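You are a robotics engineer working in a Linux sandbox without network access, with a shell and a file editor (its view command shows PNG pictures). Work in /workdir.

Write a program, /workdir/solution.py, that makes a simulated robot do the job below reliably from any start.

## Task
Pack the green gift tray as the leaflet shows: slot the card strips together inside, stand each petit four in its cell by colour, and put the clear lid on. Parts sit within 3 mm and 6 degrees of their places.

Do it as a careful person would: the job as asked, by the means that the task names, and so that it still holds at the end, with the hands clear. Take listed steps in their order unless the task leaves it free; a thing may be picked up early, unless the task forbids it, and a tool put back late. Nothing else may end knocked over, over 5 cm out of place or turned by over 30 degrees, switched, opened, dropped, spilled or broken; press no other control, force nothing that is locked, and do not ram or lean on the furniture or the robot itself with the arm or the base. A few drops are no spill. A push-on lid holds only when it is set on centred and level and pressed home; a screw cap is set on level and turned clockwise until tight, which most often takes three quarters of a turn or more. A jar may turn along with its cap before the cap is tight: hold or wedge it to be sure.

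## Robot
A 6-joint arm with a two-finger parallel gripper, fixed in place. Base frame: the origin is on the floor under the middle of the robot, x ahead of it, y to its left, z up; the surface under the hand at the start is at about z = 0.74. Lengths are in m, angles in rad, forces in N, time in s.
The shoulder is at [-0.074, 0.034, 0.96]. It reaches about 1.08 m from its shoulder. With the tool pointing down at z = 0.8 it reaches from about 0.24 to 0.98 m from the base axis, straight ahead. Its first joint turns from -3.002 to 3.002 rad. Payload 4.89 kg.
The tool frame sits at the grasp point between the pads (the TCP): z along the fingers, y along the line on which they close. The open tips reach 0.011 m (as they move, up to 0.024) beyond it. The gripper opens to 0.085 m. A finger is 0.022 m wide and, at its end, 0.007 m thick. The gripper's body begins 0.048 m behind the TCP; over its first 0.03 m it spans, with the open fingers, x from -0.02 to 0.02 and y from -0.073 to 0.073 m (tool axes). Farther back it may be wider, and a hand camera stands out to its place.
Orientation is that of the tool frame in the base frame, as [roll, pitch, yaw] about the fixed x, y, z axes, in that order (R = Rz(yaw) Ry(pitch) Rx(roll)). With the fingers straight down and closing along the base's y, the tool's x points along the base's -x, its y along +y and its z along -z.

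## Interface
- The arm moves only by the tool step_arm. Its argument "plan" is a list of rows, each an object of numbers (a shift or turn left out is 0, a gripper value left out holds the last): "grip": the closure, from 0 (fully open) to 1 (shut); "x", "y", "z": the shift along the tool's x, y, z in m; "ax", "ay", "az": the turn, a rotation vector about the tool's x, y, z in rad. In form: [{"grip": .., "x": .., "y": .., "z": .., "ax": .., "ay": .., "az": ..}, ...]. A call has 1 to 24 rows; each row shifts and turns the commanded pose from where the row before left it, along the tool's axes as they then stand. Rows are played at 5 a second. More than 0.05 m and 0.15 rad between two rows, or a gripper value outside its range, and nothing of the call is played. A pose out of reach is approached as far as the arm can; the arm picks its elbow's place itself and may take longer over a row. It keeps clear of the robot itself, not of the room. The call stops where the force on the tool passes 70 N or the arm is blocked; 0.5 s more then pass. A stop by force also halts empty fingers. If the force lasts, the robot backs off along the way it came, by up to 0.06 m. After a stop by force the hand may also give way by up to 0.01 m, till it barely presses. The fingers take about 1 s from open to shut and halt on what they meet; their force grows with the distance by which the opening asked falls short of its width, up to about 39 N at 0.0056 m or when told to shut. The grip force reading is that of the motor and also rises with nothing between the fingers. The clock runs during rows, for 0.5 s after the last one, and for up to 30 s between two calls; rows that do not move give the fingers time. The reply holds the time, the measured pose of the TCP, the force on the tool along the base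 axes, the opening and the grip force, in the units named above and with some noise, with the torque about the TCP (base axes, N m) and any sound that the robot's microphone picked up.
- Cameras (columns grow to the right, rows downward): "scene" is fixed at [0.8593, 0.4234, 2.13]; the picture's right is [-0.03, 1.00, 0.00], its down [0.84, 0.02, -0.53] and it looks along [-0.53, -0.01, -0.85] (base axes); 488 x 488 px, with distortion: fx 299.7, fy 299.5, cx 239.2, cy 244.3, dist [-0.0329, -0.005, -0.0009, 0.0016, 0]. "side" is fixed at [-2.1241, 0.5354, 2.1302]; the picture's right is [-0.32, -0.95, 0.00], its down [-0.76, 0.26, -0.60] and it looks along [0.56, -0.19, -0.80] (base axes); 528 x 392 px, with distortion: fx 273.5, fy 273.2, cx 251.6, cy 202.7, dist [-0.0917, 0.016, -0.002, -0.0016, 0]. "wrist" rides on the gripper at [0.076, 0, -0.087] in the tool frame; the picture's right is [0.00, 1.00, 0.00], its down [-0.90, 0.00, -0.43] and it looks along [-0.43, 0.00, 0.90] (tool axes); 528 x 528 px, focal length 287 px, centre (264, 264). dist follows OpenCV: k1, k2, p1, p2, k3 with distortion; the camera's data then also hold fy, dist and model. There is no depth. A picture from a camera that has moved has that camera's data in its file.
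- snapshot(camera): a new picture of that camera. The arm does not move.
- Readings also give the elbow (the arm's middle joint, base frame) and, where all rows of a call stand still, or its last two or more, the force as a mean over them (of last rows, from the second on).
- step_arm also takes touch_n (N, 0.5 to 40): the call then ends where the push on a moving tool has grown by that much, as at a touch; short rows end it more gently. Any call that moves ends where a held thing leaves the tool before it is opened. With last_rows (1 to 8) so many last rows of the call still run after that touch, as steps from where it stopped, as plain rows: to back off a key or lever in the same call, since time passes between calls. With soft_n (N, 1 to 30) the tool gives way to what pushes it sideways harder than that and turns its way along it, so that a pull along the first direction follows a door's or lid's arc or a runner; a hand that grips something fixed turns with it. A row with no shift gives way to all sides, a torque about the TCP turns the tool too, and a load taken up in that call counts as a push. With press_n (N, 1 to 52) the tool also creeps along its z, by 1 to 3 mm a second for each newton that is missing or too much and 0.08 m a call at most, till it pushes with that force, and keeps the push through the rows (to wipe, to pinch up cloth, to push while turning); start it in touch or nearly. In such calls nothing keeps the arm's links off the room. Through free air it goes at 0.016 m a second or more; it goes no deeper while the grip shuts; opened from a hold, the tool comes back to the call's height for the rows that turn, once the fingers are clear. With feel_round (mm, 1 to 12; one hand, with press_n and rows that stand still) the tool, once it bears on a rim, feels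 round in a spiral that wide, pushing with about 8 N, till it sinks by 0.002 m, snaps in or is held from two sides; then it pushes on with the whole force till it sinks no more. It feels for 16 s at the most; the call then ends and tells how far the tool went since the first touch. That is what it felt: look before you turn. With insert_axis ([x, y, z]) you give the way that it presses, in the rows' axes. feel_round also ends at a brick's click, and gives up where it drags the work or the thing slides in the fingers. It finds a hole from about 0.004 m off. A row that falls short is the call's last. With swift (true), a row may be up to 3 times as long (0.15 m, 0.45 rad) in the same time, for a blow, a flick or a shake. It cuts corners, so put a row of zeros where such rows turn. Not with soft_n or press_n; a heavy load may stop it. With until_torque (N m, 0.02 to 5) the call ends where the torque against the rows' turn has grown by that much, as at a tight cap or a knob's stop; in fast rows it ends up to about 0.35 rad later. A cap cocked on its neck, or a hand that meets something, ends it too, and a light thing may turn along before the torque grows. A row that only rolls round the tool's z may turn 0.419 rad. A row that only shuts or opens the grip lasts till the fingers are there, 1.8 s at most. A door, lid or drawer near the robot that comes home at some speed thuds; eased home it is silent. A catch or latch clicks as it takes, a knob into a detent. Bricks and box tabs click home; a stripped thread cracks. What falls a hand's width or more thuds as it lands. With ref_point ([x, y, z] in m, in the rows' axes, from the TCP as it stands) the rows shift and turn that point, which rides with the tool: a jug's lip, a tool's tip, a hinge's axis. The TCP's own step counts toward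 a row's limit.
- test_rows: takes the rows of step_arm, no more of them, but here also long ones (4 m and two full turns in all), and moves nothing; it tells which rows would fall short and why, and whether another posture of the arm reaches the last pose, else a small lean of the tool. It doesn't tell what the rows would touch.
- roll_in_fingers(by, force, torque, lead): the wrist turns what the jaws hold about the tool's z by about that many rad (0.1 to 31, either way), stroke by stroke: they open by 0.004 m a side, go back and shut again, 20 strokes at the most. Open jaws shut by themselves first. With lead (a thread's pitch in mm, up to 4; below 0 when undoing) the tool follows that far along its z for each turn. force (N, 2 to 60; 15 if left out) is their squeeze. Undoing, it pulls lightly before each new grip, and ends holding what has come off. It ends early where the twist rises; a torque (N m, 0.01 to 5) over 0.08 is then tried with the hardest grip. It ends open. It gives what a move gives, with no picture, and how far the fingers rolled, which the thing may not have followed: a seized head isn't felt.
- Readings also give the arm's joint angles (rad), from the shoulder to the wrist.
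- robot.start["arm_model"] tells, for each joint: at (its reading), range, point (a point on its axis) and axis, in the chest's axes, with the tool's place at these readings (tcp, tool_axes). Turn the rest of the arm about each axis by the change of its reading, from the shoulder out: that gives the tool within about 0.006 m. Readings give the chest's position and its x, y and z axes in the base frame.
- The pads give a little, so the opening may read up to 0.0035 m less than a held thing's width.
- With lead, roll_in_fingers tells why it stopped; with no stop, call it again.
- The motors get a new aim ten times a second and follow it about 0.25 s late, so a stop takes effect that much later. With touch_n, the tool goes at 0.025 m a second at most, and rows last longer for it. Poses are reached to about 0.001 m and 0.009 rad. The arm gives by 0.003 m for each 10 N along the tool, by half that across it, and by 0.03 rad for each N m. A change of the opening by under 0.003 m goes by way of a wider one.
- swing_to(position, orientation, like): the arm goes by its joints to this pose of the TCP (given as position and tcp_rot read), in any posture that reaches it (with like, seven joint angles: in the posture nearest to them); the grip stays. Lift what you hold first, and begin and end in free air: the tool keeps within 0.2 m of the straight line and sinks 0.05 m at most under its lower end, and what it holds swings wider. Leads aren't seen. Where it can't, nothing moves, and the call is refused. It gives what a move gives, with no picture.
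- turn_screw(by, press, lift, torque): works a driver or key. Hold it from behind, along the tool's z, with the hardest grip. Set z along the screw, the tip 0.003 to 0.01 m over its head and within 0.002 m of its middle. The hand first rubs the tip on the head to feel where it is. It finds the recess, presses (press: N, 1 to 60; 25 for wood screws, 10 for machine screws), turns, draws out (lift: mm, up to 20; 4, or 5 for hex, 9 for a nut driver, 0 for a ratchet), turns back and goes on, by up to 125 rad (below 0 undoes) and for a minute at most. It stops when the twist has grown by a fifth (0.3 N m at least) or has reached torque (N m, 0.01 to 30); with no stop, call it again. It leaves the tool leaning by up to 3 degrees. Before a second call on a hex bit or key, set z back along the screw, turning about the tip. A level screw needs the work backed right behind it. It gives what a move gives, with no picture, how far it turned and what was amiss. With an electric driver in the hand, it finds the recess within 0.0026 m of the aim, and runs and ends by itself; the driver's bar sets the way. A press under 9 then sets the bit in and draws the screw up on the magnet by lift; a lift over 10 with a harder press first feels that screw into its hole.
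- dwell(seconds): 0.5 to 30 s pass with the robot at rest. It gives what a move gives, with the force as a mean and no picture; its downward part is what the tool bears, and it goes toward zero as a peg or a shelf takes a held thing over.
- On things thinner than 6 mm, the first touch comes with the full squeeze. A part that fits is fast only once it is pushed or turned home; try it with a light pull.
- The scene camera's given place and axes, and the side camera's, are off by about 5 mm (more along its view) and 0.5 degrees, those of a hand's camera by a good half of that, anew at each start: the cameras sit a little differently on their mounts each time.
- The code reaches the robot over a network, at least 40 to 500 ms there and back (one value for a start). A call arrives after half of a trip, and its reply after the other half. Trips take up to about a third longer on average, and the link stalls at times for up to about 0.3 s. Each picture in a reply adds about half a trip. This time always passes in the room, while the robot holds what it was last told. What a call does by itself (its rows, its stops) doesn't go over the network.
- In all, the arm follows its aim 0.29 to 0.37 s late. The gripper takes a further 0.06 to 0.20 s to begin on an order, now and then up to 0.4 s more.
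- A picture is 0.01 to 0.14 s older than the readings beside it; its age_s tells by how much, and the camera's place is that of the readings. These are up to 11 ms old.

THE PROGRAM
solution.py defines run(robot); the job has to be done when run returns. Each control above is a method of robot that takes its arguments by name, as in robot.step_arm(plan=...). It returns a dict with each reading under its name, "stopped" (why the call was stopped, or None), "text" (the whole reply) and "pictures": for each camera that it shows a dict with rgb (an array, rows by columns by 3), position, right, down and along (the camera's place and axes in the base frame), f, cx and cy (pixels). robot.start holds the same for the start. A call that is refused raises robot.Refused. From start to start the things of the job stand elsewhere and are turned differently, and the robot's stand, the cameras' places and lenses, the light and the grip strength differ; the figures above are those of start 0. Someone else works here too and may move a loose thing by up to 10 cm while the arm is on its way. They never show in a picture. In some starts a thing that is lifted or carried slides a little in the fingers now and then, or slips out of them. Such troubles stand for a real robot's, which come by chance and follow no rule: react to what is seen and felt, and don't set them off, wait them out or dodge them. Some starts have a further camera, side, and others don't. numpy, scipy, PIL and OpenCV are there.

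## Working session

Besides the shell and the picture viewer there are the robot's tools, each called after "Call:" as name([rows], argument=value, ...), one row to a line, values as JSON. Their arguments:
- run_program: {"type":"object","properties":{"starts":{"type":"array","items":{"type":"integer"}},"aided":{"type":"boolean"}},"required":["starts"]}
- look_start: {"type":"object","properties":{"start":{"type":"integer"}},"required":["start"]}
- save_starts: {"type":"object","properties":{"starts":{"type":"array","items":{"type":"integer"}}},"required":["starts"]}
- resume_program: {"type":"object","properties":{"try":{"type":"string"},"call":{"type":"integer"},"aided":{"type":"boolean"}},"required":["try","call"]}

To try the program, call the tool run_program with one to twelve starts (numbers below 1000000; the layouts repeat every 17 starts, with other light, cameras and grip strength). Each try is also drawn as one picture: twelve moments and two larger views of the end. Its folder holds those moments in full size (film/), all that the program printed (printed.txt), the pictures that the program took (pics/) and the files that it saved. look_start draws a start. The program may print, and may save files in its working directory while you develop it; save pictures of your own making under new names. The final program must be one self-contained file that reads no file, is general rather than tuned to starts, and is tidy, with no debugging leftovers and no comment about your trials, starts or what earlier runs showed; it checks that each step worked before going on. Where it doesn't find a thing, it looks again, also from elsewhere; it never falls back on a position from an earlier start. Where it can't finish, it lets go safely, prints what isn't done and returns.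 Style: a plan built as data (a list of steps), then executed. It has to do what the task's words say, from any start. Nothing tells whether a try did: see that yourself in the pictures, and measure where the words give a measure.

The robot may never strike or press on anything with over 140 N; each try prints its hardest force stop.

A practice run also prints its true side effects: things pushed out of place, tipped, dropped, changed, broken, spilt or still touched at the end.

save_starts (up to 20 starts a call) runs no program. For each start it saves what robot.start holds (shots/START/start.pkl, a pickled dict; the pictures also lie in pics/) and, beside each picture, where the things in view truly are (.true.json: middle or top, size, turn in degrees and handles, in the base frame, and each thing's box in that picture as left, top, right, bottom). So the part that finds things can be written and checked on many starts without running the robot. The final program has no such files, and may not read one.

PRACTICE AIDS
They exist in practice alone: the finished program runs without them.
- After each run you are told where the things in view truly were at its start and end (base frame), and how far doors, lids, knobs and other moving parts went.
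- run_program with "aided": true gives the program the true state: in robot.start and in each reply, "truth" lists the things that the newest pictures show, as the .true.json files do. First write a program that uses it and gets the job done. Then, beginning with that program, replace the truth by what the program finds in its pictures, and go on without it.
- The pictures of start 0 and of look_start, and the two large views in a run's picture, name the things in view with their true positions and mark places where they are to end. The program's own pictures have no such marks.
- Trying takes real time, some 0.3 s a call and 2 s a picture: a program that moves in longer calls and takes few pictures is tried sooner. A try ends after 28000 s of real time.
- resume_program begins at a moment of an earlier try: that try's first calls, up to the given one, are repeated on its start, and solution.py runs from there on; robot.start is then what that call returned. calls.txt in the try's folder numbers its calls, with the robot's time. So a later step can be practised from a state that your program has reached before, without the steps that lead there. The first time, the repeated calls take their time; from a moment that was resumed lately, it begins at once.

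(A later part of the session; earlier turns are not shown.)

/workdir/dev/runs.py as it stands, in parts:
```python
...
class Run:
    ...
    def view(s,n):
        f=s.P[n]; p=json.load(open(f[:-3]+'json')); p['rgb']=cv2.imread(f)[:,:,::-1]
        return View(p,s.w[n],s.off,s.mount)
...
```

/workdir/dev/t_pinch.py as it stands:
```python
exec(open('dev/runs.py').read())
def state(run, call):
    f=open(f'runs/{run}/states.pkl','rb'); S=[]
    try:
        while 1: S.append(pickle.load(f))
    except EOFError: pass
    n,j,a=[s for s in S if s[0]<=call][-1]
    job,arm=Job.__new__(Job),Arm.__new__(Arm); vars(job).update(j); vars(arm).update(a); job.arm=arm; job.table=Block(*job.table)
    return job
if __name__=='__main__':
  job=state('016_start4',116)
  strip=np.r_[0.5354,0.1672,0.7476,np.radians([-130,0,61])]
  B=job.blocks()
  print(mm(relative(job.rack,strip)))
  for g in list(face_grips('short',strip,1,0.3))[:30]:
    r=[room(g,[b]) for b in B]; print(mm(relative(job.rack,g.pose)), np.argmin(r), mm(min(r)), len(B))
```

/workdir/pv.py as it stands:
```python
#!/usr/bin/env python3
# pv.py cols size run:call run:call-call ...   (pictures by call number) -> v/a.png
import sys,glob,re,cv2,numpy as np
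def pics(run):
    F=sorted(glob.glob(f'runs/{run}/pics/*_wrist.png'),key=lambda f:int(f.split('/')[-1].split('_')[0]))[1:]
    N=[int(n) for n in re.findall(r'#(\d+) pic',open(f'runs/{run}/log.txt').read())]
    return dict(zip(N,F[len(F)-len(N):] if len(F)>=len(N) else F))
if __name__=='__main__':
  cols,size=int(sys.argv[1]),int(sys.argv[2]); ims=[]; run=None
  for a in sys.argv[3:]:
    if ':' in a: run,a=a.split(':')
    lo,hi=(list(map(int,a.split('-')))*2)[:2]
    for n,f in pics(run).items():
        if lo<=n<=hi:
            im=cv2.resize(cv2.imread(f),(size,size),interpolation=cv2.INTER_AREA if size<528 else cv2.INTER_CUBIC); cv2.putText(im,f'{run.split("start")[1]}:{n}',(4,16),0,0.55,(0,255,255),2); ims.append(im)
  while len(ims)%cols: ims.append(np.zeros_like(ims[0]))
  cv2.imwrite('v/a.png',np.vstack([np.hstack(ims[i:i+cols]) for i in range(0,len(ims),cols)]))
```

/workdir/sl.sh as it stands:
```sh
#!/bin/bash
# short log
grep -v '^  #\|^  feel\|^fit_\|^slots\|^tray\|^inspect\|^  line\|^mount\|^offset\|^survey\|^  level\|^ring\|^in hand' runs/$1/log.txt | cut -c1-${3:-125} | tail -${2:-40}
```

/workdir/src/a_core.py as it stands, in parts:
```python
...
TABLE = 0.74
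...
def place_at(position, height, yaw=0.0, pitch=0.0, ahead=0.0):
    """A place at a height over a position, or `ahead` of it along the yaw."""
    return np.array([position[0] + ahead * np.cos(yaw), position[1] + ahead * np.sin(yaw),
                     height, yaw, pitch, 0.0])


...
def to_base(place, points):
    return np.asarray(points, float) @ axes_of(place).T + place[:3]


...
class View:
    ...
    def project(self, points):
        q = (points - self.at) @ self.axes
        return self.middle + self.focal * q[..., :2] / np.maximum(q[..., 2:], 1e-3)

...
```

Call:
run_program(starts=[7,11,12,13,14,16], aided=true)

```text
start 7: the program ran to its end; ended at 1607 s after 627 calls; force stops 0; side effects: none; picture: runs/035_start7/film.png
truly, at the start (base frame, m): green gift tray middle [0.466, 0.397, 0.752], turned -44.0 degrees; long card strip middle [0.698, 0.1, 0.759], turned 43.0 degrees; short card strip middle [0.562, 0.143, 0.759], turned 43.0 degrees; short card strip middle [0.589, 0.114, 0.759], turned 43.0 degrees; short card strip middle [0.616, 0.085, 0.759], turned 43.0 degrees; short card strip middle [0.664, 0.239, 0.759], turned 43.0 degrees; short card strip middle [0.691, 0.21, 0.759], turned 43.0 degrees; brown chocolate petit four middle [0.012, 0.636, 0.757], turned -90.0 degrees; pink raspberry petit four middle [0.089, 0.472, 0.757], turned -139.0 degrees; green pistachio petit four middle [0.133, 0.419, 0.757], turned 58.0 degrees; brown chocolate petit four middle [0.144, 0.591, 0.761], turned -111.0 degrees; pink raspberry petit four middle [0.192, 0.549, 0.761], turned 0.0 degrees; green pistachio petit four middle [0.222, 0.468, 0.761], turned 47.0 degrees; green pistachio petit four middle [0.286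, 0.541, 0.761], turned -45.0 degrees; pink raspberry petit four middle [0.244, 0.583, 0.761], turned -45.0 degrees; brown chocolate petit four middle [0.202, 0.626, 0.761], turned -45.0 degrees
truly, at the end (base frame, m): green gift tray middle [0.472, 0.402, 0.752], turned -44.0 degrees; long card strip middle [0.472, 0.402, 0.757], turned -44.0 degrees; short card strip middle [0.404, 0.469, 0.757], turned 46.0 degrees; short card strip middle [0.438, 0.435, 0.757], turned 46.0 degrees; short card strip middle [0.472, 0.402, 0.757], turned 46.0 degrees; short card strip middle [0.506, 0.368, 0.757], turned 46.0 degrees; short card strip middle [0.541, 0.335, 0.757], turned 46.0 degrees; brown chocolate petit four middle [0.012, 0.636, 0.757], turned -90.0 degrees; pink raspberry petit four middle [0.089, 0.472, 0.757], turned -139.0 degrees; green pistachio petit four middle [0.133, 0.419, 0.757], turned 58.0 degrees; brown chocolate petit four middle [0.144, 0.591, 0.761], turned -111.0 degrees; pink raspberry petit four middle [0.192, 0.549, 0.761], turned 0.0 degrees; green pistachio petit four middle [0.222, 0.468, 0.761], turned 47.0 degrees; green pistachio petit four middle [0.286, 0.541, 0.761], turned -45.0 degrees; pink raspberry petit four middle [0.244, 0.583, 0.761], turned -45.0 degrees; brown chocolate petit four middle [0.202, 0.626, 0.761], turned -45.0 degrees
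tries {'slot in the long strip at 0 mm': 2, 'slot in the short strip at -96 mm': 2, 'slot in the short strip at -48 mm': 4, 'slot in the short strip at 0 mm': 2, 'slot in the short strip at 48 mm': 2, 'slot in the short strip at 96 mm': 2}

start 11: the program ran to its end; ended at 548 s after 225 calls; force stops 0; side effects: none; picture: runs/035_start11/film.png
truly, at the start (base frame, m): green gift tray middle [0.383, 0.599, 0.752], turned -45.0 degrees; long card strip middle [0.59, 0.302, 0.759], turned 57.0 degrees; short card strip middle [0.448, 0.312, 0.759], turned 57.0 degrees; short card strip middle [0.481, 0.29, 0.759], turned 57.0 degrees; short card strip middle [0.514, 0.268, 0.759], turned 57.0 degrees; short card strip middle [0.524, 0.429, 0.759], turned 57.0 degrees; short card strip middle [0.558, 0.407, 0.759], turned 57.0 degrees; brown chocolate petit four middle [-0.004, 0.714, 0.761], turned 57.0 degrees; pink raspberry petit four middle [0.029, 0.613, 0.757], turned -156.0 degrees; green pistachio petit four middle [0.055, 0.553, 0.757], turned 165.0 degrees; brown chocolate petit four middle [0.053, 0.76, 0.761], turned -45.0 degrees; pink raspberry petit four middle [0.082, 0.71, 0.761], turned -59.0 degrees; green pistachio petit four middle [0.148, 0.664, 0.761], turned -60.0 degrees; green pistachio petit four middle [0.18, 0.718, 0.761], turned -45.0 degrees; pink raspberry petit four middle [0.138, 0.76, 0.761], turned -45.0 degrees; brown chocolate petit four middle [0.019, 0.928, 0.757], turned -7.0 degrees
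truly, at the end (base frame, m): green gift tray middle [0.387, 0.6, 0.752], turned -46.0 degrees; long card strip middle [0.387, 0.601, 0.757], turned 134.0 degrees; short card strip middle [0.543, 0.164, 0.741], turned -123.0 degrees; short card strip middle [0.483, 0.29, 0.759], turned 57.0 degrees; short card strip middle [0.517, 0.268, 0.759], turned 57.0 degrees; short card strip middle [0.526, 0.429, 0.759], turned 57.0 degrees; short card strip middle [0.559, 0.407, 0.759], turned 57.0 degrees; brown chocolate petit four middle [-0.004, 0.714, 0.761], turned 57.0 degrees; pink raspberry petit four middle [0.029, 0.613, 0.757], turned -156.0 degrees; green pistachio petit four middle [0.055, 0.553, 0.757], turned 165.0 degrees; brown chocolate petit four middle [0.053, 0.76, 0.761], turned -45.0 degrees; pink raspberry petit four middle [0.082, 0.71, 0.761], turned -59.0 degrees; green pistachio petit four middle [0.148, 0.664, 0.761], turned -60.0 degrees; green pistachio petit four middle [0.18, 0.718, 0.761], turned -45.0 degrees; pink raspberry petit four middle [0.138, 0.76, 0.761], turned -45.0 degrees; brown chocolate petit four middle [0.019, 0.928, 0.757], turned -7.0 degrees
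Not done: slot in the short strip at -96 mm; slot in the short strip at -48 mm; slot in the short strip at 0 m
tries {'slot in the long strip at 0 mm': 2, 'slot in the short strip at -96 mm': 4}

start 12: the program ran to its end; ended at 568 s after 214 calls; force stops 0; side effects: none; picture: runs/035_start12/film.png
truly, at the start (base frame, m): green gift tray middle [0.343, 0.482, 0.752], turned -42.0 degrees; long card strip middle [0.559, 0.211, 0.759], turned 47.0 degrees; short card strip middle [0.419, 0.245, 0.759], turned 47.0 degrees; short card strip middle [0.449, 0.218, 0.759], turned 47.0 degrees; short card strip middle [0.515, 0.348, 0.759], turned 47.0 degrees; short card strip middle [0.544, 0.32, 0.759], turned 47.0 degrees; brown chocolate petit four middle [-0.056, 0.714, 0.757], turned -77.0 degrees; pink raspberry petit four middle [0.012, 0.528, 0.757], turned 87.0 degrees; green pistachio petit four middle [0.073, 0.556, 0.761], turned 125.0 degrees; brown chocolate petit four middle [0.053, 0.689, 0.761], turned -45.0 degrees; pink raspberry petit four middle [0.095, 0.647, 0.761], turned -45.0 degrees; green pistachio petit four middle [0.138, 0.605, 0.761], turned -45.0 degrees; green pistachio petit four middle [0.18, 0.647, 0.761], turned -45.0 degrees; pink raspberry petit four middle [0.138, 0.689, 0.761], turned -45.0 degrees; brown chocolate petit four middle [0.089, 0.876, 0.757], turned 58.0 degrees; green pistachio petit four middle [0.223, 0.689, 0.761], turned -45.0 degrees
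truly, at the end (base frame, m): green gift tray middle [0.356, 0.474, 0.752], turned -42.0 degrees; long card strip middle [0.357, 0.474, 0.757], turned -42.0 degrees; short card strip middle [0.377, 0.298, 0.741], turned 53.0 degrees; short card strip middle [0.449, 0.218, 0.759], turned 47.0 degrees; short card strip middle [0.478, 0.191, 0.759], turned 47.0 degrees; short card strip middle [0.515, 0.348, 0.759], turned 47.0 degrees; short card strip middle [0.544, 0.32, 0.759], turned 47.0 degrees; brown chocolate petit four middle [-0.056, 0.714, 0.757], turned -77.0 degrees; pink raspberry petit four middle [0.012, 0.528, 0.757], turned 87.0 degrees; green pistachio petit four middle [0.073, 0.556, 0.761], turned 125.0 degrees; brown chocolate petit four middle [0.053, 0.689, 0.761], turned -45.0 degrees; pink raspberry petit four middle [0.095, 0.647, 0.761], turned -45.0 degrees; green pistachio petit four middle [0.138, 0.605, 0.761], turned -45.0 degrees; green pistachio petit four middle [0.18, 0.647, 0.761], turned -45.0 degrees; pink raspberry petit four middle [0.138, 0.689, 0.761], turned -45.0 degrees; brown chocolate petit four middle [0.089, 0.876, 0.757], turned 58.0 degrees
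Not done: slot in the short strip at -96 mm; slot in the short strip at -48 mm; slot in the short strip at 0 m
tries {'slot in the long strip at 0 mm': 2, 'slot in the short strip at -96 mm': 4}

start 13: the program ran to its end; ended at 445 s after 170 calls; force stops 0; side effects: none; picture: runs/035_start13/film.png
truly, at the start (base frame, m): green gift tray middle [0.464, 0.498, 0.752], turned 134.0 degrees; long card strip middle [0.696, 0.215, 0.759], turned 51.0 degrees; short card strip middle [0.555, 0.24, 0.759], turned 51.0 degrees; short card strip middle [0.586, 0.214, 0.759], turned 51.0 degrees; short card strip middle [0.617, 0.189, 0.759], turned 51.0 degrees; short card strip middle [0.643, 0.348, 0.759], turned 51.0 degrees; short card strip middle [0.674, 0.323, 0.759], turned 51.0 degrees; brown chocolate petit four middle [0.088, 0.605, 0.757], turned 126.0 degrees; pink raspberry petit four middle [0.173, 0.595, 0.761], turned 148.0 degrees; green pistachio petit four middle [0.237, 0.562, 0.761], turned -45.0 degrees; brown chocolate petit four middle [0.126, 0.832, 0.757], turned 158.0 degrees; pink raspberry petit four middle [0.237, 0.647, 0.761], turned -45.0 degrees; green pistachio petit four middle [0.279, 0.605, 0.761], turned -45.0 degrees; green pistachio petit four middle [0.322, 0.647, 0.761], turned -45.0 degrees; pink raspberry petit four middle [0.279, 0.689, 0.761], turned -45.0 degrees; brown chocolate petit four middle [0.237, 0.732, 0.761], turned -45.0 degrees
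truly, at the end (base frame, m): green gift tray middle [0.464, 0.498, 0.752], turned 134.0 degrees; long card strip middle [0.749, 0.154, 0.741], turned 49.0 degrees; short card strip middle [0.556, 0.238, 0.759], turned 50.0 degrees; short card strip middle [0.586, 0.213, 0.759], turned 50.0 degrees; short card strip middle [0.617, 0.187, 0.759], turned 50.0 degrees; short card strip middle [0.646, 0.346, 0.759], turned 50.0 degrees; short card strip middle [0.676, 0.321, 0.759], turned 50.0 degrees; brown chocolate petit four middle [0.088, 0.605, 0.757], turned 126.0 degrees; pink raspberry petit four middle [0.173, 0.595, 0.761], turned 148.0 degrees; green pistachio petit four middle [0.237, 0.562, 0.761], turned -45.0 degrees; brown chocolate petit four middle [0.126, 0.832, 0.757], turned 158.0 degrees; pink raspberry petit four middle [0.237, 0.647, 0.761], turned -45.0 degrees; green pistachio petit four middle [0.279, 0.605, 0.761], turned -45.0 degrees; green pistachio petit four middle [0.322, 0.647, 0.761], turned -45.0 degrees; pink raspberry petit four middle [0.279, 0.689, 0.761], turned -45.0 degrees; brown chocolate petit four middle [0.237, 0.732, 0.761], turned -45.0 degrees
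Not done: slot in the long strip at 0 mm; slot in the short strip at -96 mm; slot in the short strip at -48 mm
tries {'slot in the long strip at 0 mm': 4}

start 14: the program ran to its end; ended at 786 s after 340 calls; force stops 0; side effects: none; picture: runs/035_start14/film.png
truly, at the start (base frame, m): green gift tray middle [0.505, 0.588, 0.752], turned -55.0 degrees; long card strip middle [0.704, 0.28, 0.759], turned 36.0 degrees; short card strip middle [0.574, 0.34, 0.759], turned 36.0 degrees; short card strip middle [0.598, 0.308, 0.759], turned 36.0 degrees; short card strip middle [0.621, 0.275, 0.759], turned 36.0 degrees; short card strip middle [0.688, 0.422, 0.759], turned 36.0 degrees; short card strip middle [0.711, 0.39, 0.759], turned 36.0 degrees; brown chocolate petit four middle [0.099, 0.808, 0.757], turned -91.0 degrees; pink raspberry petit four middle [0.194, 0.675, 0.761], turned -45.0 degrees; green pistachio petit four middle [0.207, 0.56, 0.757], turned 2.0 degrees; brown chocolate petit four middle [0.19, 0.783, 0.761], turned -13.0 degrees; pink raspberry petit four middle [0.237, 0.718, 0.761], turned -45.0 degrees; green pistachio petit four middle [0.279, 0.675, 0.761], turned -45.0 degrees; green pistachio petit four middle [0.322, 0.718, 0.761], turned -45.0 degrees; pink raspberry petit four middle [0.279, 0.76, 0.761], turned -45.0 degrees; brown chocolate petit four middle [0.179, 0.932, 0.757], turned -123.0 degrees
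truly, at the end (base frame, m): green gift tray middle [0.718, 0.381, 0.781], turned -55.0 degrees; long card strip middle [0.719, 0.379, 0.785], turned -55.0 degrees; short card strip middle [0.713, 0.165, 0.741], turned 35.0 degrees; short card strip middle [0.754, 0.382, 0.793], turned 46.0 degrees; short card strip middle [0.616, 0.279, 0.759], turned 36.0 degrees; brown chocolate petit four middle [0.099, 0.808, 0.757], turned -91.0 degrees; pink raspberry petit four middle [0.194, 0.675, 0.761], turned -45.0 degrees; green pistachio petit four middle [0.207, 0.56, 0.757], turned 2.0 degrees; brown chocolate petit four middle [0.19, 0.783, 0.761], turned -13.0 degrees; pink raspberry petit four middle [0.237, 0.718, 0.761], turned -45.0 degrees; green pistachio petit four middle [0.279, 0.675, 0.761], turned -45.0 degrees; green pistachio petit four middle [0.322, 0.718, 0.761], turned -45.0 degrees; pink raspberry petit four middle [0.279, 0.76, 0.761], turned -45.0 degrees; brown chocolate petit four middle [0.179, 0.932, 0.757], turned -123.0 degrees; green pistachio petit four middle [0.364, 0.76, 0.761], turned -45.0 degrees; pink raspberry petit four middle [0.322, 0.803, 0.761], turned -45.0 degrees
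Not done: slot in the short strip at -96 mm; slot in the short strip at -48 mm; slot in the short strip at 0 m
tries {'slot in the long strip at 0 mm': 2, 'slot in the short strip at -96 mm': 4}

start 16: the program ran to its end; ended at 1286 s after 502 calls; force stops 0; side effects: none; picture: runs/035_start16/film.png
truly, at the start (base frame, m): green gift tray middle [0.463, 0.456, 0.752], turned -45.0 degrees; long card strip middle [0.702, 0.178, 0.759], turned 61.0 degrees; short card strip middle [0.558, 0.176, 0.759], turned 61.0 degrees; short card strip middle [0.593, 0.157, 0.759], turned 61.0 degrees; short card strip middle [0.629, 0.138, 0.759], turned 61.0 degrees; short card strip middle [0.625, 0.299, 0.759], turned 61.0 degrees; short card strip middle [0.66, 0.28, 0.759], turned 61.0 degrees; brown chocolate petit four middle [0.054, 0.685, 0.757], turned 41.0 degrees; pink raspberry petit four middle [0.085, 0.547, 0.757], turned 131.0 degrees; green pistachio petit four middle [0.133, 0.489, 0.757], turned -89.0 degrees; brown chocolate petit four middle [0.125, 0.835, 0.757], turned 100.0 degrees; pink raspberry petit four middle [0.22, 0.599, 0.761], turned -45.0 degrees; green pistachio petit four middle [0.262, 0.556, 0.761], turned -45.0 degrees; green pistachio petit four middle [0.305, 0.599, 0.761], turned -45.0 degrees; pink raspberry petit four middle [0.262, 0.641, 0.761], turned -45.0 degrees; brown chocolate petit four middle [0.134, 0.733, 0.757], turned 23.0 degrees
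truly, at the end (base frame, m): green gift tray middle [0.63, 0.287, 0.766], turned -33.0 degrees; long card strip middle [0.631, 0.286, 0.771], turned -33.0 degrees; short card strip middle [0.55, 0.339, 0.771], turned 57.0 degrees; short card strip middle [0.591, 0.312, 0.771], turned 58.0 degrees; short card strip middle [0.711, 0.234, 0.771], turned 57.0 degrees; short card strip middle [0.67, 0.26, 0.771], turned 57.0 degrees; short card strip middle [0.761, 0.174, 0.741], turned 59.0 degrees; brown chocolate petit four middle [0.054, 0.685, 0.757], turned 41.0 degrees; pink raspberry petit four middle [0.085, 0.547, 0.757], turned 131.0 degrees; green pistachio petit four middle [0.133, 0.489, 0.757], turned -89.0 degrees; brown chocolate petit four middle [0.125, 0.835, 0.757], turned 100.0 degrees; pink raspberry petit four middle [0.22, 0.599, 0.761], turned -45.0 degrees; green pistachio petit four middle [0.262, 0.556, 0.761], turned -45.0 degrees; green pistachio petit four middle [0.305, 0.599, 0.761], turned -45.0 degrees; pink raspberry petit four middle [0.262, 0.641, 0.761], turned -45.0 degrees; brown chocolate petit four middle [0.134, 0.733, 0.757], turned 23.0 degrees
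tries {'find the parts and check the camera': 2, 'slot in the long strip at 0 mm': 2, 'slot in the short strip at -96 mm': 2, 'slot in the short strip at -48 mm': 2, 'slot in the short strip at 0 mm': 2, 'slot in the short strip at 48 mm': 2, 'slot in the short strip at 96 mm': 4}
```

```bash
cd /workdir && for s in 11 12 13; do echo "--- $s"; ./sl.sh 035_start$s 200 112 | grep -v '^rack\|^lid\|==== tidy' | tail -26; done
```

```text
--- 11
take long [507.7, 142.6, 770.2, 986.9, -3.3, -415.7] 0.014 left 0.0
set_down -4.2
short_of -0.1
==== slot in the short strip at -96 mm
take short [462.5, 334.8, 780.5, 993.3, 0.0, 0.0] 0.014 left 0.0
CHAOS drop short row 0 of 20
TROUBLE stopped: the held thing left the tool
==== slot in the short strip at -96 mm
take short [462.8, 334.7, 780.5, 991.2, 0.0, 0.0] 0.014 left 0.0
TROUBLE stopped in row 12: the held thing left the tool; the commanded pose is now the measured one
==== slot in the short strip at -96 mm
fit 3 short [446.2, 379.5, 751.8] [54.0, 1.0, -2.0] up [-0.02, 0.03, 1.0] 0.10299650177933077
fit 3 short [446.1, 379.9, 752.5] [-126.0, -1.0, 2.0] up [-0.02, 0.03, 1.0] 0.08667232614954744
take short [425.3, 350.9, 780.9, 950.9, 10.5, 0.0] 0.014 left 0.0
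set_down -0.1
short_of 13.0
set_down -0.1
TROUBLE stopped in row 8: the held thing left the tool; the commanded pose is now the measured one
==== slot in the short strip at -96 mm
fit 3 short [666.9, 255.1, 740.2] [56.0, 1.0, 87.0] up [0.83, -0.56, 0.05] 0.21395211010402973
fit 3 short [666.9, 255.3, 740.5] [56.0, 1.0, 90.0] up [0.83, -0.56, -0.0] 0.2175991541844565
take short [662.4, 248.5, 764.6, -2160.0, -119.4, 0.0] 0.036 left 2.4
set_down -1.9
fit 3 short [540.1, 166.0, 747.5] [57.0, -0.0, -60.0] up [-0.73, 0.47, 0.5] 0.175900138078544
take short [508.8, 143.1, 770.8, 998.1, -7.8, -452.3] 0.014 left 0.0
TROUBLE the fingers did not get the short one
--- 12
fit 3 long [392.0, 457.7, 768.0] [149.0, 4.0, 3.0] up [-0.04, 0.08, 1.0] 0.10021520630360499
fit 3 long [392.5, 457.4, 768.7] [-31.0, -5.0, -2.0] up [-0.05, 0.07, 1.0] 0.10154232945423562
take long [390.9, 458.4, 792.6, -540.3, -79.1, 0.0] 0.014 left 0.0
set_down 0.3
short_of -3.0
press_home -0.1
==== slot in the short strip at -96 mm
take short [437.9, 265.2, 780.5, 824.6, 0.0, 0.0] 0.014 left 0.0
CHAOS drop short row 5 of 18
TROUBLE stopped: the held thing left the tool
==== slot in the short strip at -96 mm
fit 3 short [401.1, 310.2, 742.7] [-137.0, 2.0, 91.0] up [-0.69, 0.73, -0.02] 0.19721839810977157
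fit 3 short [400.6, 309.9, 742.7] [-136.0, 3.0, 90.0] up [-0.69, 0.73, -0.0] 0.20338975881452312
fit 3 short [382.4, 295.2, 740.3] [41.0, -2.0, -92.0] up [-0.65, 0.76, -0.04] 0.1846336147223395
take short [415.8, 324.2, 764.6, 714.3, -119.4, -0.0] 0.036 left 4.1
TROUBLE the fingers did not get the short one
==== slot in the short strip at -96 mm
fit 3 short [381.9, 296.8, 740.7] [42.0, -0.0, -85.0] up [-0.67, 0.73, 0.08] 0.20139778880498616
fit 3 short [381.3, 296.2, 740.1] [42.0, -1.0, -93.0] up [-0.67, 0.74, -0.05] 0.17993873945942873
take short [414.1, 325.7, 764.6, 733.0, -119.4, 0.0] 0.036 left 4.0
TROUBLE the fingers did not get the short one
==== slot in the short strip at -96 mm
fit 3 short [377.7, 300.5, 740.6] [-133.0, -0.0, 87.0] up [-0.73, 0.69, 0.05] 0.19109172532899432
fit 3 short [377.1, 299.9, 740.6] [47.0, -0.0, -94.0] up [-0.73, 0.68, -0.07] 0.1612645772639472
take short [407.4, 332.1, 764.6, 817.1, -119.4, 0.0] 0.036 left 3.8
TROUBLE the fingers did not get the short one
--- 13
==== find the parts and check the camera
==== slot in the long strip at 0 mm
take long [662.0, 173.4, 780.5, 889.5, 0.0, 0.0] 0.014 left 0.0
CHAOS drop long row 9 of 21
TROUBLE stopped: the held thing left the tool
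==== slot in the long strip at 0 mm
fit 3 long [640.9, 369.6, 770.0] [13.0, -9.0, -96.0] up [-0.21, 0.97, -0.11] 0.18824176939600135
fit 3 long [637.6, 368.9, 769.4] [13.0, -10.0, -95.0] up [-0.22, 0.97, -0.08] 0.18431221282259616
take long [641.0, 371.7, 793.9, 242.7, -291.8, -84.5] 0.036 left 4.2
TROUBLE the fingers did not get the long one
==== slot in the long strip at 0 mm
fit 3 long [630.9, 383.0, 754.8] [22.0, -4.0, -93.0] up [-0.37, 0.93, -0.05] 0.19476606103835603
fit 3 long [632.3, 383.5, 753.9] [22.0, -4.0, -94.0] up [-0.38, 0.92, -0.07] 0.20027869380024219
take long [683.4, 406.3, 781.3, 398.7, -187.8, -70.8] 0.036 left 1.6
set_down 1.7
fit 3 long [686.9, 148.7, 743.3] [-130.0, 1.0, 80.0] up [-0.76, 0.63, 0.18] 0.17429668396129047
take long [607.6, 53.7, 764.6, 875.7, -119.4, 0.0] 0.036 left 2.8
TROUBLE stopped in row 4: the held thing left the tool; the commanded pose is now the measured one
==== slot in the long strip at 0 mm
fit 3 long [702.3, 140.1, 740.7] [-135.0, 0.0, 93.0] up [-0.7, 0.71, -0.05] 0.21067898622436845
fit 3 long [702.0, 139.8, 740.4] [-135.0, 0.0, 92.0] up [-0.7, 0.71, -0.04] 0.21017492092398438
take long [731.3, 168.8, 764.6, 779.7, -119.4, -0.0] 0.036 left 2.4
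set_down -0.4
fit 3 long [684.0, 156.2, 748.5] [50.0, 0.0, -57.0] up [-0.64, 0.54, 0.55] 0.1614140392791999
take long [592.8, 60.5, 771.2, 878.9, 4.3, -393.7] 0.014 left 0.0
TROUBLE the fingers did not get the long one
```

```bash
cd /workdir && for s in 14 16; do echo "--- $s"; ./sl.sh 035_start$s 200 112 | grep -v '^rack\|^lid\|==== tidy' | tail -42 | head -34; done
```

```text
--- 14
==== find the parts and check the camera
==== slot in the long strip at 0 mm
take long [660.9, 248.6, 780.5, 628.5, 0.0, 0.0] 0.014 left 0.0
CHAOS drop long row 5 of 21
TROUBLE stopped: the held thing left the tool
==== slot in the long strip at 0 mm
fit 3 long [698.4, 325.8, 766.6] [-157.0, -0.0, -1.0] up [0.01, -0.02, 1.0] 0.11320911584413894
fit 3 long [698.4, 326.3, 765.7] [-157.0, 0.0, -2.0] up [0.01, -0.04, 1.0] 0.10521061516452236
take long [698.2, 326.2, 789.7, 403.2, -7.7, 0.0] 0.014 left 0.0
set_down -1.7
short_of 0.0
==== slot in the short strip at -96 mm
take short [596.4, 356.1, 780.5, 629.6, 0.0, 0.0] 0.014 left 0.0
CHAOS drop short row 6 of 18
TROUBLE stopped: the held thing left the tool
==== slot in the short strip at -96 mm
fit 3 short [559.4, 439.0, 749.8] [36.0, -2.0, -18.0] up [-0.2, 0.23, 0.95] 0.07817501796853889
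fit 3 short [559.5, 438.7, 752.6] [35.0, -1.0, -20.0] up [-0.21, 0.27, 0.94] 0.09760226796192002
take short [570.5, 453.7, 783.2, 610.9, -11.6, -149.1] 0.014 left 0.0
set_down 6.1
TROUBLE a pose is out of reach
set_down 4.5
==== slot in the short strip at -96 mm
fit 3 short [760.4, 200.2, 740.2] [-143.0, 3.0, -89.0] up [0.6, -0.8, 0.02] 0.1799408633681339
fit 3 short [760.4, 200.1, 740.3] [36.0, -1.0, 88.0] up [0.59, -0.81, 0.04] 0.1844291854393181
take short [619.8, 323.3, 780.5, 629.8, 0.0, 0.0] 0.014 left 0.0
TROUBLE the tray is not clearly seen
set_down 21.6
==== slot in the short strip at -96 mm
fit 3 short [761.2, 200.0, 740.1] [-144.0, -0.0, -97.0] up [0.58, -0.8, -0.12] 0.16794881853272645
fit 3 short [760.6, 199.4, 741.2] [-144.0, 1.0, -93.0] up [0.59, -0.81, -0.04] 0.1713418826208549
fit 3 short [720.9, 200.9, 747.1] [178.0, 3.0, 71.0] up [0.01, 0.95, 0.32] 0.179657600106771
fit 3 short [721.2, 200.8, 747.2] [178.0, 4.0, 75.0] up [0.02, 0.97, 0.25] 0.15709699245375444
take short [709.7, 195.4, 769.3, -68.8, -183.5, 257.3] 0.036 left 4.0
--- 16
short_of -0.3
==== slot in the short strip at 0 mm
take short [641.0, 162.2, 780.5, 1070.8, 0.0, 0.0] 0.014 left 0.0
CHAOS drop short row 17 of 19
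TROUBLE stopped: the held thing left the tool
==== slot in the short strip at 0 mm
fit 3 short [518.6, 489.1, 757.3] [-138.0, -1.0, 0.0] up [0.01, 0.01, 1.0] 0.09282418691571744
fit 3 short [519.0, 490.4, 757.1] [-138.0, 0.0, -4.0] up [0.04, -0.06, 1.0] 0.08736978049516397
take short [532.3, 502.2, 781.2, 731.4, -8.3, -0.0] 0.014 left 0.0
set_down -0.3
short_of -0.1
==== slot in the short strip at 48 mm
take short [638.2, 323.4, 780.5, 1072.2, 0.0, 0.0] 0.014 left 0.0
CHAOS drop short row 6 of 11
TROUBLE stopped: the held thing left the tool
==== slot in the short strip at 48 mm
fit 3 short [585.2, 384.1, 766.9] [54.0, -6.0, -99.0] up [-0.79, 0.6, -0.15] 0.18293933999856452
fit 3 short [585.3, 383.7, 767.1] [54.0, -7.0, -94.0] up [-0.8, 0.6, -0.08] 0.16822971649619564
take short [586.8, 389.0, 791.5, 946.2, -246.5, -78.4] 0.036 left 0.0
set_down -0.8
fit 3 short [658.0, 40.6, 748.8] [62.0, -0.0, -57.0] up [-0.74, 0.39, 0.55] 0.1645555474637541
take short [633.0, 13.1, 770.9, 1080.2, -2.8, -387.1] 0.014 left 0.0
set_down -1.0
short_of 0.0
==== slot in the short strip at 96 mm
take short [671.9, 304.9, 780.5, 1079.4, 0.0, 0.0] 0.014 left 0.0
CHAOS drop short row 7 of 11
TROUBLE stopped: the held thing left the tool
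==== slot in the short strip at 96 mm
fit 3 short [618.6, 373.8, 752.6] [-135.0, 2.0, 22.0] up [-0.3, 0.24, 0.92] 0.09350547999231155
fit 3 short [618.9, 373.7, 753.3] [44.0, -1.0, -25.0] up [-0.3, 0.29, 0.91] 0.11257558616037815
take short [612.7, 379.5, 783.0, 775.8, -10.5, -232.0] 0.014 left 6.8
TROUBLE the fingers met something on the way down
==== slot in the short strip at 96 mm
```

```bash
cd /workdir && p() { grep -n -B3 -A5 "$2" runs/035_start$1/log.txt | grep -v "pic$\|slots" | cut -c1-165 | sed 's/^[0-9]*[-:]//' ; echo; }; p 11 "take short \[508.8"; p 13 "take long \[592.8"; p 12 "take short \[415.8"; p 14 "take short \[570.5"; ./sl.sh 035_start16 16 120 | grep -v '^rack\|^lid\|==== tidy'
```

```text
  #220 t538.0 n6  [500.5, 148.6, 796.8] [-2.689, 0.007, -2.148] F [0.4, 0.6, 0.9] T [0.04, -0.02, -0.06] w 0.0135 0.0 mean force: [0.45, 0.16, -0.13]
  #221 t540.4 n8 {'touch_n': 2.5} [509.2, 140.8, 771.6] [-2.689, 0.009, -2.148] F [0.9, 0.1, -0.6] T [0.03, 0.0, -0.01] w 0.0135 0.1 
  feel [0.4, -2.3, 0.8, -4.5, -1.2, -0.3]
take short [508.8, 143.1, 770.8, 998.1, -7.8, -452.3] 0.014 left 0.0
  #222 t542.3 n3  [509.1, 140.8, 771.5] [-2.689, 0.007, -2.148] F [0.1, -0.4, -0.6] T [0.0, -0.02, 0.0] w 0.0 23.9 mean force: [-0.15, 0.01, 0.02]
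  #223 t544.1 n3  [509.1, 140.8, 771.5] [-2.689, 0.007, -2.148] F [0.1, -0.2, -1.2] T [-0.01, -0.01, 0.03] w 0.0143 0.0 mean force: [0.05, 0.0, -0.08]
TROUBLE the fingers did not get the short one
  #224 t545.9 n3  [509.1, 140.8, 771.5] [-2.689, 0.007, -2.148] F [-0.1, -0.4, 0.1] T [-0.02, 0.0, 0.01] w 0.0239 0.0 mean force: [-0.06, 0.05, 0.12]
  #225 t548.3 n8  [509.6, 139.8, 1000.7] [-2.689, 0.007, -2.148] F [-0.1, -0.2, 0.0] T [0.0, 0.01, 0.01] w 0.0239 0.1 mean force: [-0.37, -0.15, 0.35]

  #165 t434.8 n6  [584.5, 68.8, 797.9] [-2.747, -0.009, -2.272] F [-0.2, 0.0, -0.3] T [0.01, 0.0, 0.01] w 0.0138 0.0 mean force: [0.33, 0.05, -0.48]
  #166 t437.3 n8 {'touch_n': 2.5} [592.5, 61.1, 771.4] [-2.747, -0.009, -2.272] F [-0.3, -0.6, -0.1] T [-0.01, -0.03, 0.01] w 0.0138 0.1 
  feel [-0.3, 0.6, 0.2, -9.3, 4.7, -0.9]
take long [592.8, 60.5, 771.2, 878.9, 4.3, -393.7] 0.014 left 0.0
  #167 t439.2 n3  [592.5, 61.1, 771.4] [-2.747, -0.009, -2.272] F [0.7, 0.6, -0.7] T [0.02, 0.02, 0.02] w 0.0 25.1 mean force: [0.1, -0.09, -0.05]
  #168 t440.9 n3  [592.5, 61.1, 771.4] [-2.747, -0.009, -2.272] F [0.0, -0.1, 0.2] T [0.01, 0.01, 0.02] w 0.0139 0.1 mean force: [-0.13, -0.05, -0.05]
TROUBLE the fingers did not get the long one
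  #169 t442.6 n3  [592.5, 61.1, 771.4] [-2.747, -0.009, -2.272] F [-0.8, -0.5, -0.5] T [-0.03, -0.02, 0.02] w 0.024 0.1 mean force: [0.01, -0.13, 0.0]
  #170 t445.0 n8  [593.8, 62.1, 1000.7] [-2.747, -0.009, -2.272] F [-0.1, -0.2, 0.9] T [0.0, 0.0, 0.04] w 0.024 0.2 mean force: [-0.53, 0.0, 0.61]

  #141 t370.0 n3  [373.8, 307.7, 849.4] [-3.14, 0.0, 1.784] F [-0.1, -0.4, 0.1] T [0.01, -0.03, 0.0] w 0.0364 0.0 mean force: [0.05, -0.1, 0.23]
  #142 t375.4 n22  [409.9, 321.2, 786.2] [-3.141, 0.124, -2.426] F [0.4, 0.1, 0.9] T [0.01, -0.02, 0.0] w 0.0364 0.0 mean force: [0.3, -0.01, -0.26]
  #143 t379.2 n15 {'touch_n': 2.5} [414.5, 323.9, 765.6] [-3.141, 0.124, -2.426] F [0.4, 0.7, 1.0] T [-0.01, -0.02, 0.01] w 0.0364 0.0 stopped in row 15: the for
take short [415.8, 324.2, 764.6, 714.3, -119.4, -0.0] 0.036 left 4.1
  #144 t380.8 n3  [414.4, 323.9, 765.5] [3.14, 0.124, -2.426] F [-0.9, -0.7, 2.0] T [0.04, 0.06, 0.01] w 0.0364 0.4 mean force: [-0.08, -0.63, 2.43]
  #145 t383.2 n3  [415.5, 324.9, 766.6] [-3.14, 0.122, -2.426] F [-0.5, 0.6, 8.3] T [0.03, 0.07, -0.01] w 0.0 33.1 mean force: [-0.81, -0.1, 7.03]
  #146 t386.1 n3  [415.5, 324.9, 766.9] [-3.141, 0.122, -2.426] F [-1.0, 0.1, 0.1] T [0.0, 0.02, 0.0] w 0.0359 0.1 mean force: [0.08, 0.12, 0.53]
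TROUBLE the fingers did not get the short one
==== tidy

  #119 t274.5 n21  [569.6, 458.3, 808.5] [-3.0, 0.012, -2.536] F [-0.3, 0.4, 0.4] T [0.03, 0.04, 0.03] w 0.0135 0.1 mean force: [0.25, 0.54, -0.31]
  #120 t276.8 n8 {'touch_n': 2.5} [571.4, 453.7, 781.0] [-3.0, 0.012, -2.536] F [0.6, 0.3, 0.5] T [-0.01, -0.01, 0.0] w 0.0135 0.1 
  feel [0.9, -0.0, -2.2, -5.3, -0.4, 7.5]
take short [570.5, 453.7, 783.2, 610.9, -11.6, -149.1] 0.014 left 0.0
  #121 t283.0 n3  [571.3, 453.8, 781.0] [-2.998, 0.012, -2.536] F [-0.7, 0.4, -0.2] T [0.0, -0.04, 0.03] w 0.0056 31.8 mean force: [-0.09, 0.13, -0.05]
  #122 t285.2 n7  [570.5, 454.9, 802.0] [-2.998, 0.012, -2.536] F [0.2, -0.3, -1.2] T [-0.06, -0.03, 0.02] w 0.0056 31.6 mean force: [0.07, 0.28, -0.72]
  #123 t289.7 n19  [760.3, 231.9, 798.8] [-3.141, 0.0, -2.522] F [0.5, 0.3, -1.1] T [0.01, -0.03, -0.01] w 0.0052 31.7 mean force: [0.12, 0.23, -0.51]
  #124 t292.1 n17 {'touch_n': 2} [761.2, 232.2, 788.0] [3.141, 0.003, -2.521] F [-0.3, -0.1, 0.0] T [0.01, -0.07, -0.01] w 0.0052 31.1 stopped in row 9: the forc
set_down 6.1

take short [612.7, 379.5, 783.0, 775.8, -10.5, -232.0] 0.014 left 6.8
TROUBLE the fingers met something on the way down
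==== slot in the short strip at 96 mm
fit 3 short [618.8, 374.0, 753.6] [-135.0, 1.0, 24.0] up [-0.3, 0.27, 0.92] 0.09633579581274826
fit 3 short [619.0, 374.2, 752.7] [45.0, -1.0, -24.0] up [-0.3, 0.28, 0.91] 0.11315470414939767
take short [638.5, 404.8, 783.3, 777.3, -20.3, -219.2] 0.014 left 0.0
set_down -12.0
TROUBLE the held thing has slipped out
==== slot in the short strip at 96 mm
take short [640.6, 310.9, 780.5, 1009.5, 0.0, 0.0] 0.014 left 1.8
short_of 1.7
```

```bash
cd /workdir && ./pv.py 3 528 035_start12:136-140 && cat > dev/t_d.py <<'E'
__name__='x'
exec(open('dev/t_pinch.py').read())
R=Run('035_start12'); job=state('035_start12',150)
print([l for n,l in R.notes if 100<n<150 and l.startswith(('lid','rack'))])
strip=np.r_[0.3824,0.2952,0.741,np.radians([41,0,0])]
pose=np.array([415.8, 324.2, 764.6, 714.3, -119.4, -0.0])/1e3
ims=[]
for n in [n for n in R.P if 134<n<141]:
    v=R.view(n); im=v.rgb[:,:,::-1].astype(np.uint8).copy()
    for pts,c in ((to_base(strip,[(-.0475,-.013,0),(.0475,-.013,0),(.0475,.013,0),(-.0475,.013,0)]),(255,0,0)),
        *[(to_base(pose,[(-.011,s*.018,-.0235),(.011,s*.018,-.0235),(.011,s*.0255,-.0235),(-.011,s*.0255,-.0235)]),(0,0,255)) for s in (-1,1)],
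        (to_base(place_at(job.lid,TABLE,job.lid[3]),[(-.151,-.055,0),(.151,-.055,0),(.151,.055,0),(-.151,.055,0)]),(0,255,0))):
        cv2.polylines(im,[(v.project(pts)*16).astype(np.int32)],True,c,1,cv2.LINE_AA,4)
    ims.append(cv2.resize(im[130:400,130:400],(540,540),interpolation=cv2.INTER_CUBIC))
cv2.imwrite('v/a.png',np.hstack(ims))
E
python3 dev/t_d.py
```

```text
['lid [225.6, 378.2, 783.4, -733.0, 0.0, 0.0] [225.4, 378.1, 783.4, -749.0, 0.0, 0.0]', 'lid [225.4, 378.1, 783.4, -733.0, 0.0, 0.0] [225.5, 378.3, 783.4, -749.0, 0.0, -0.0]', 'rack [512.2, 255.5, 822.0] ssss']
```

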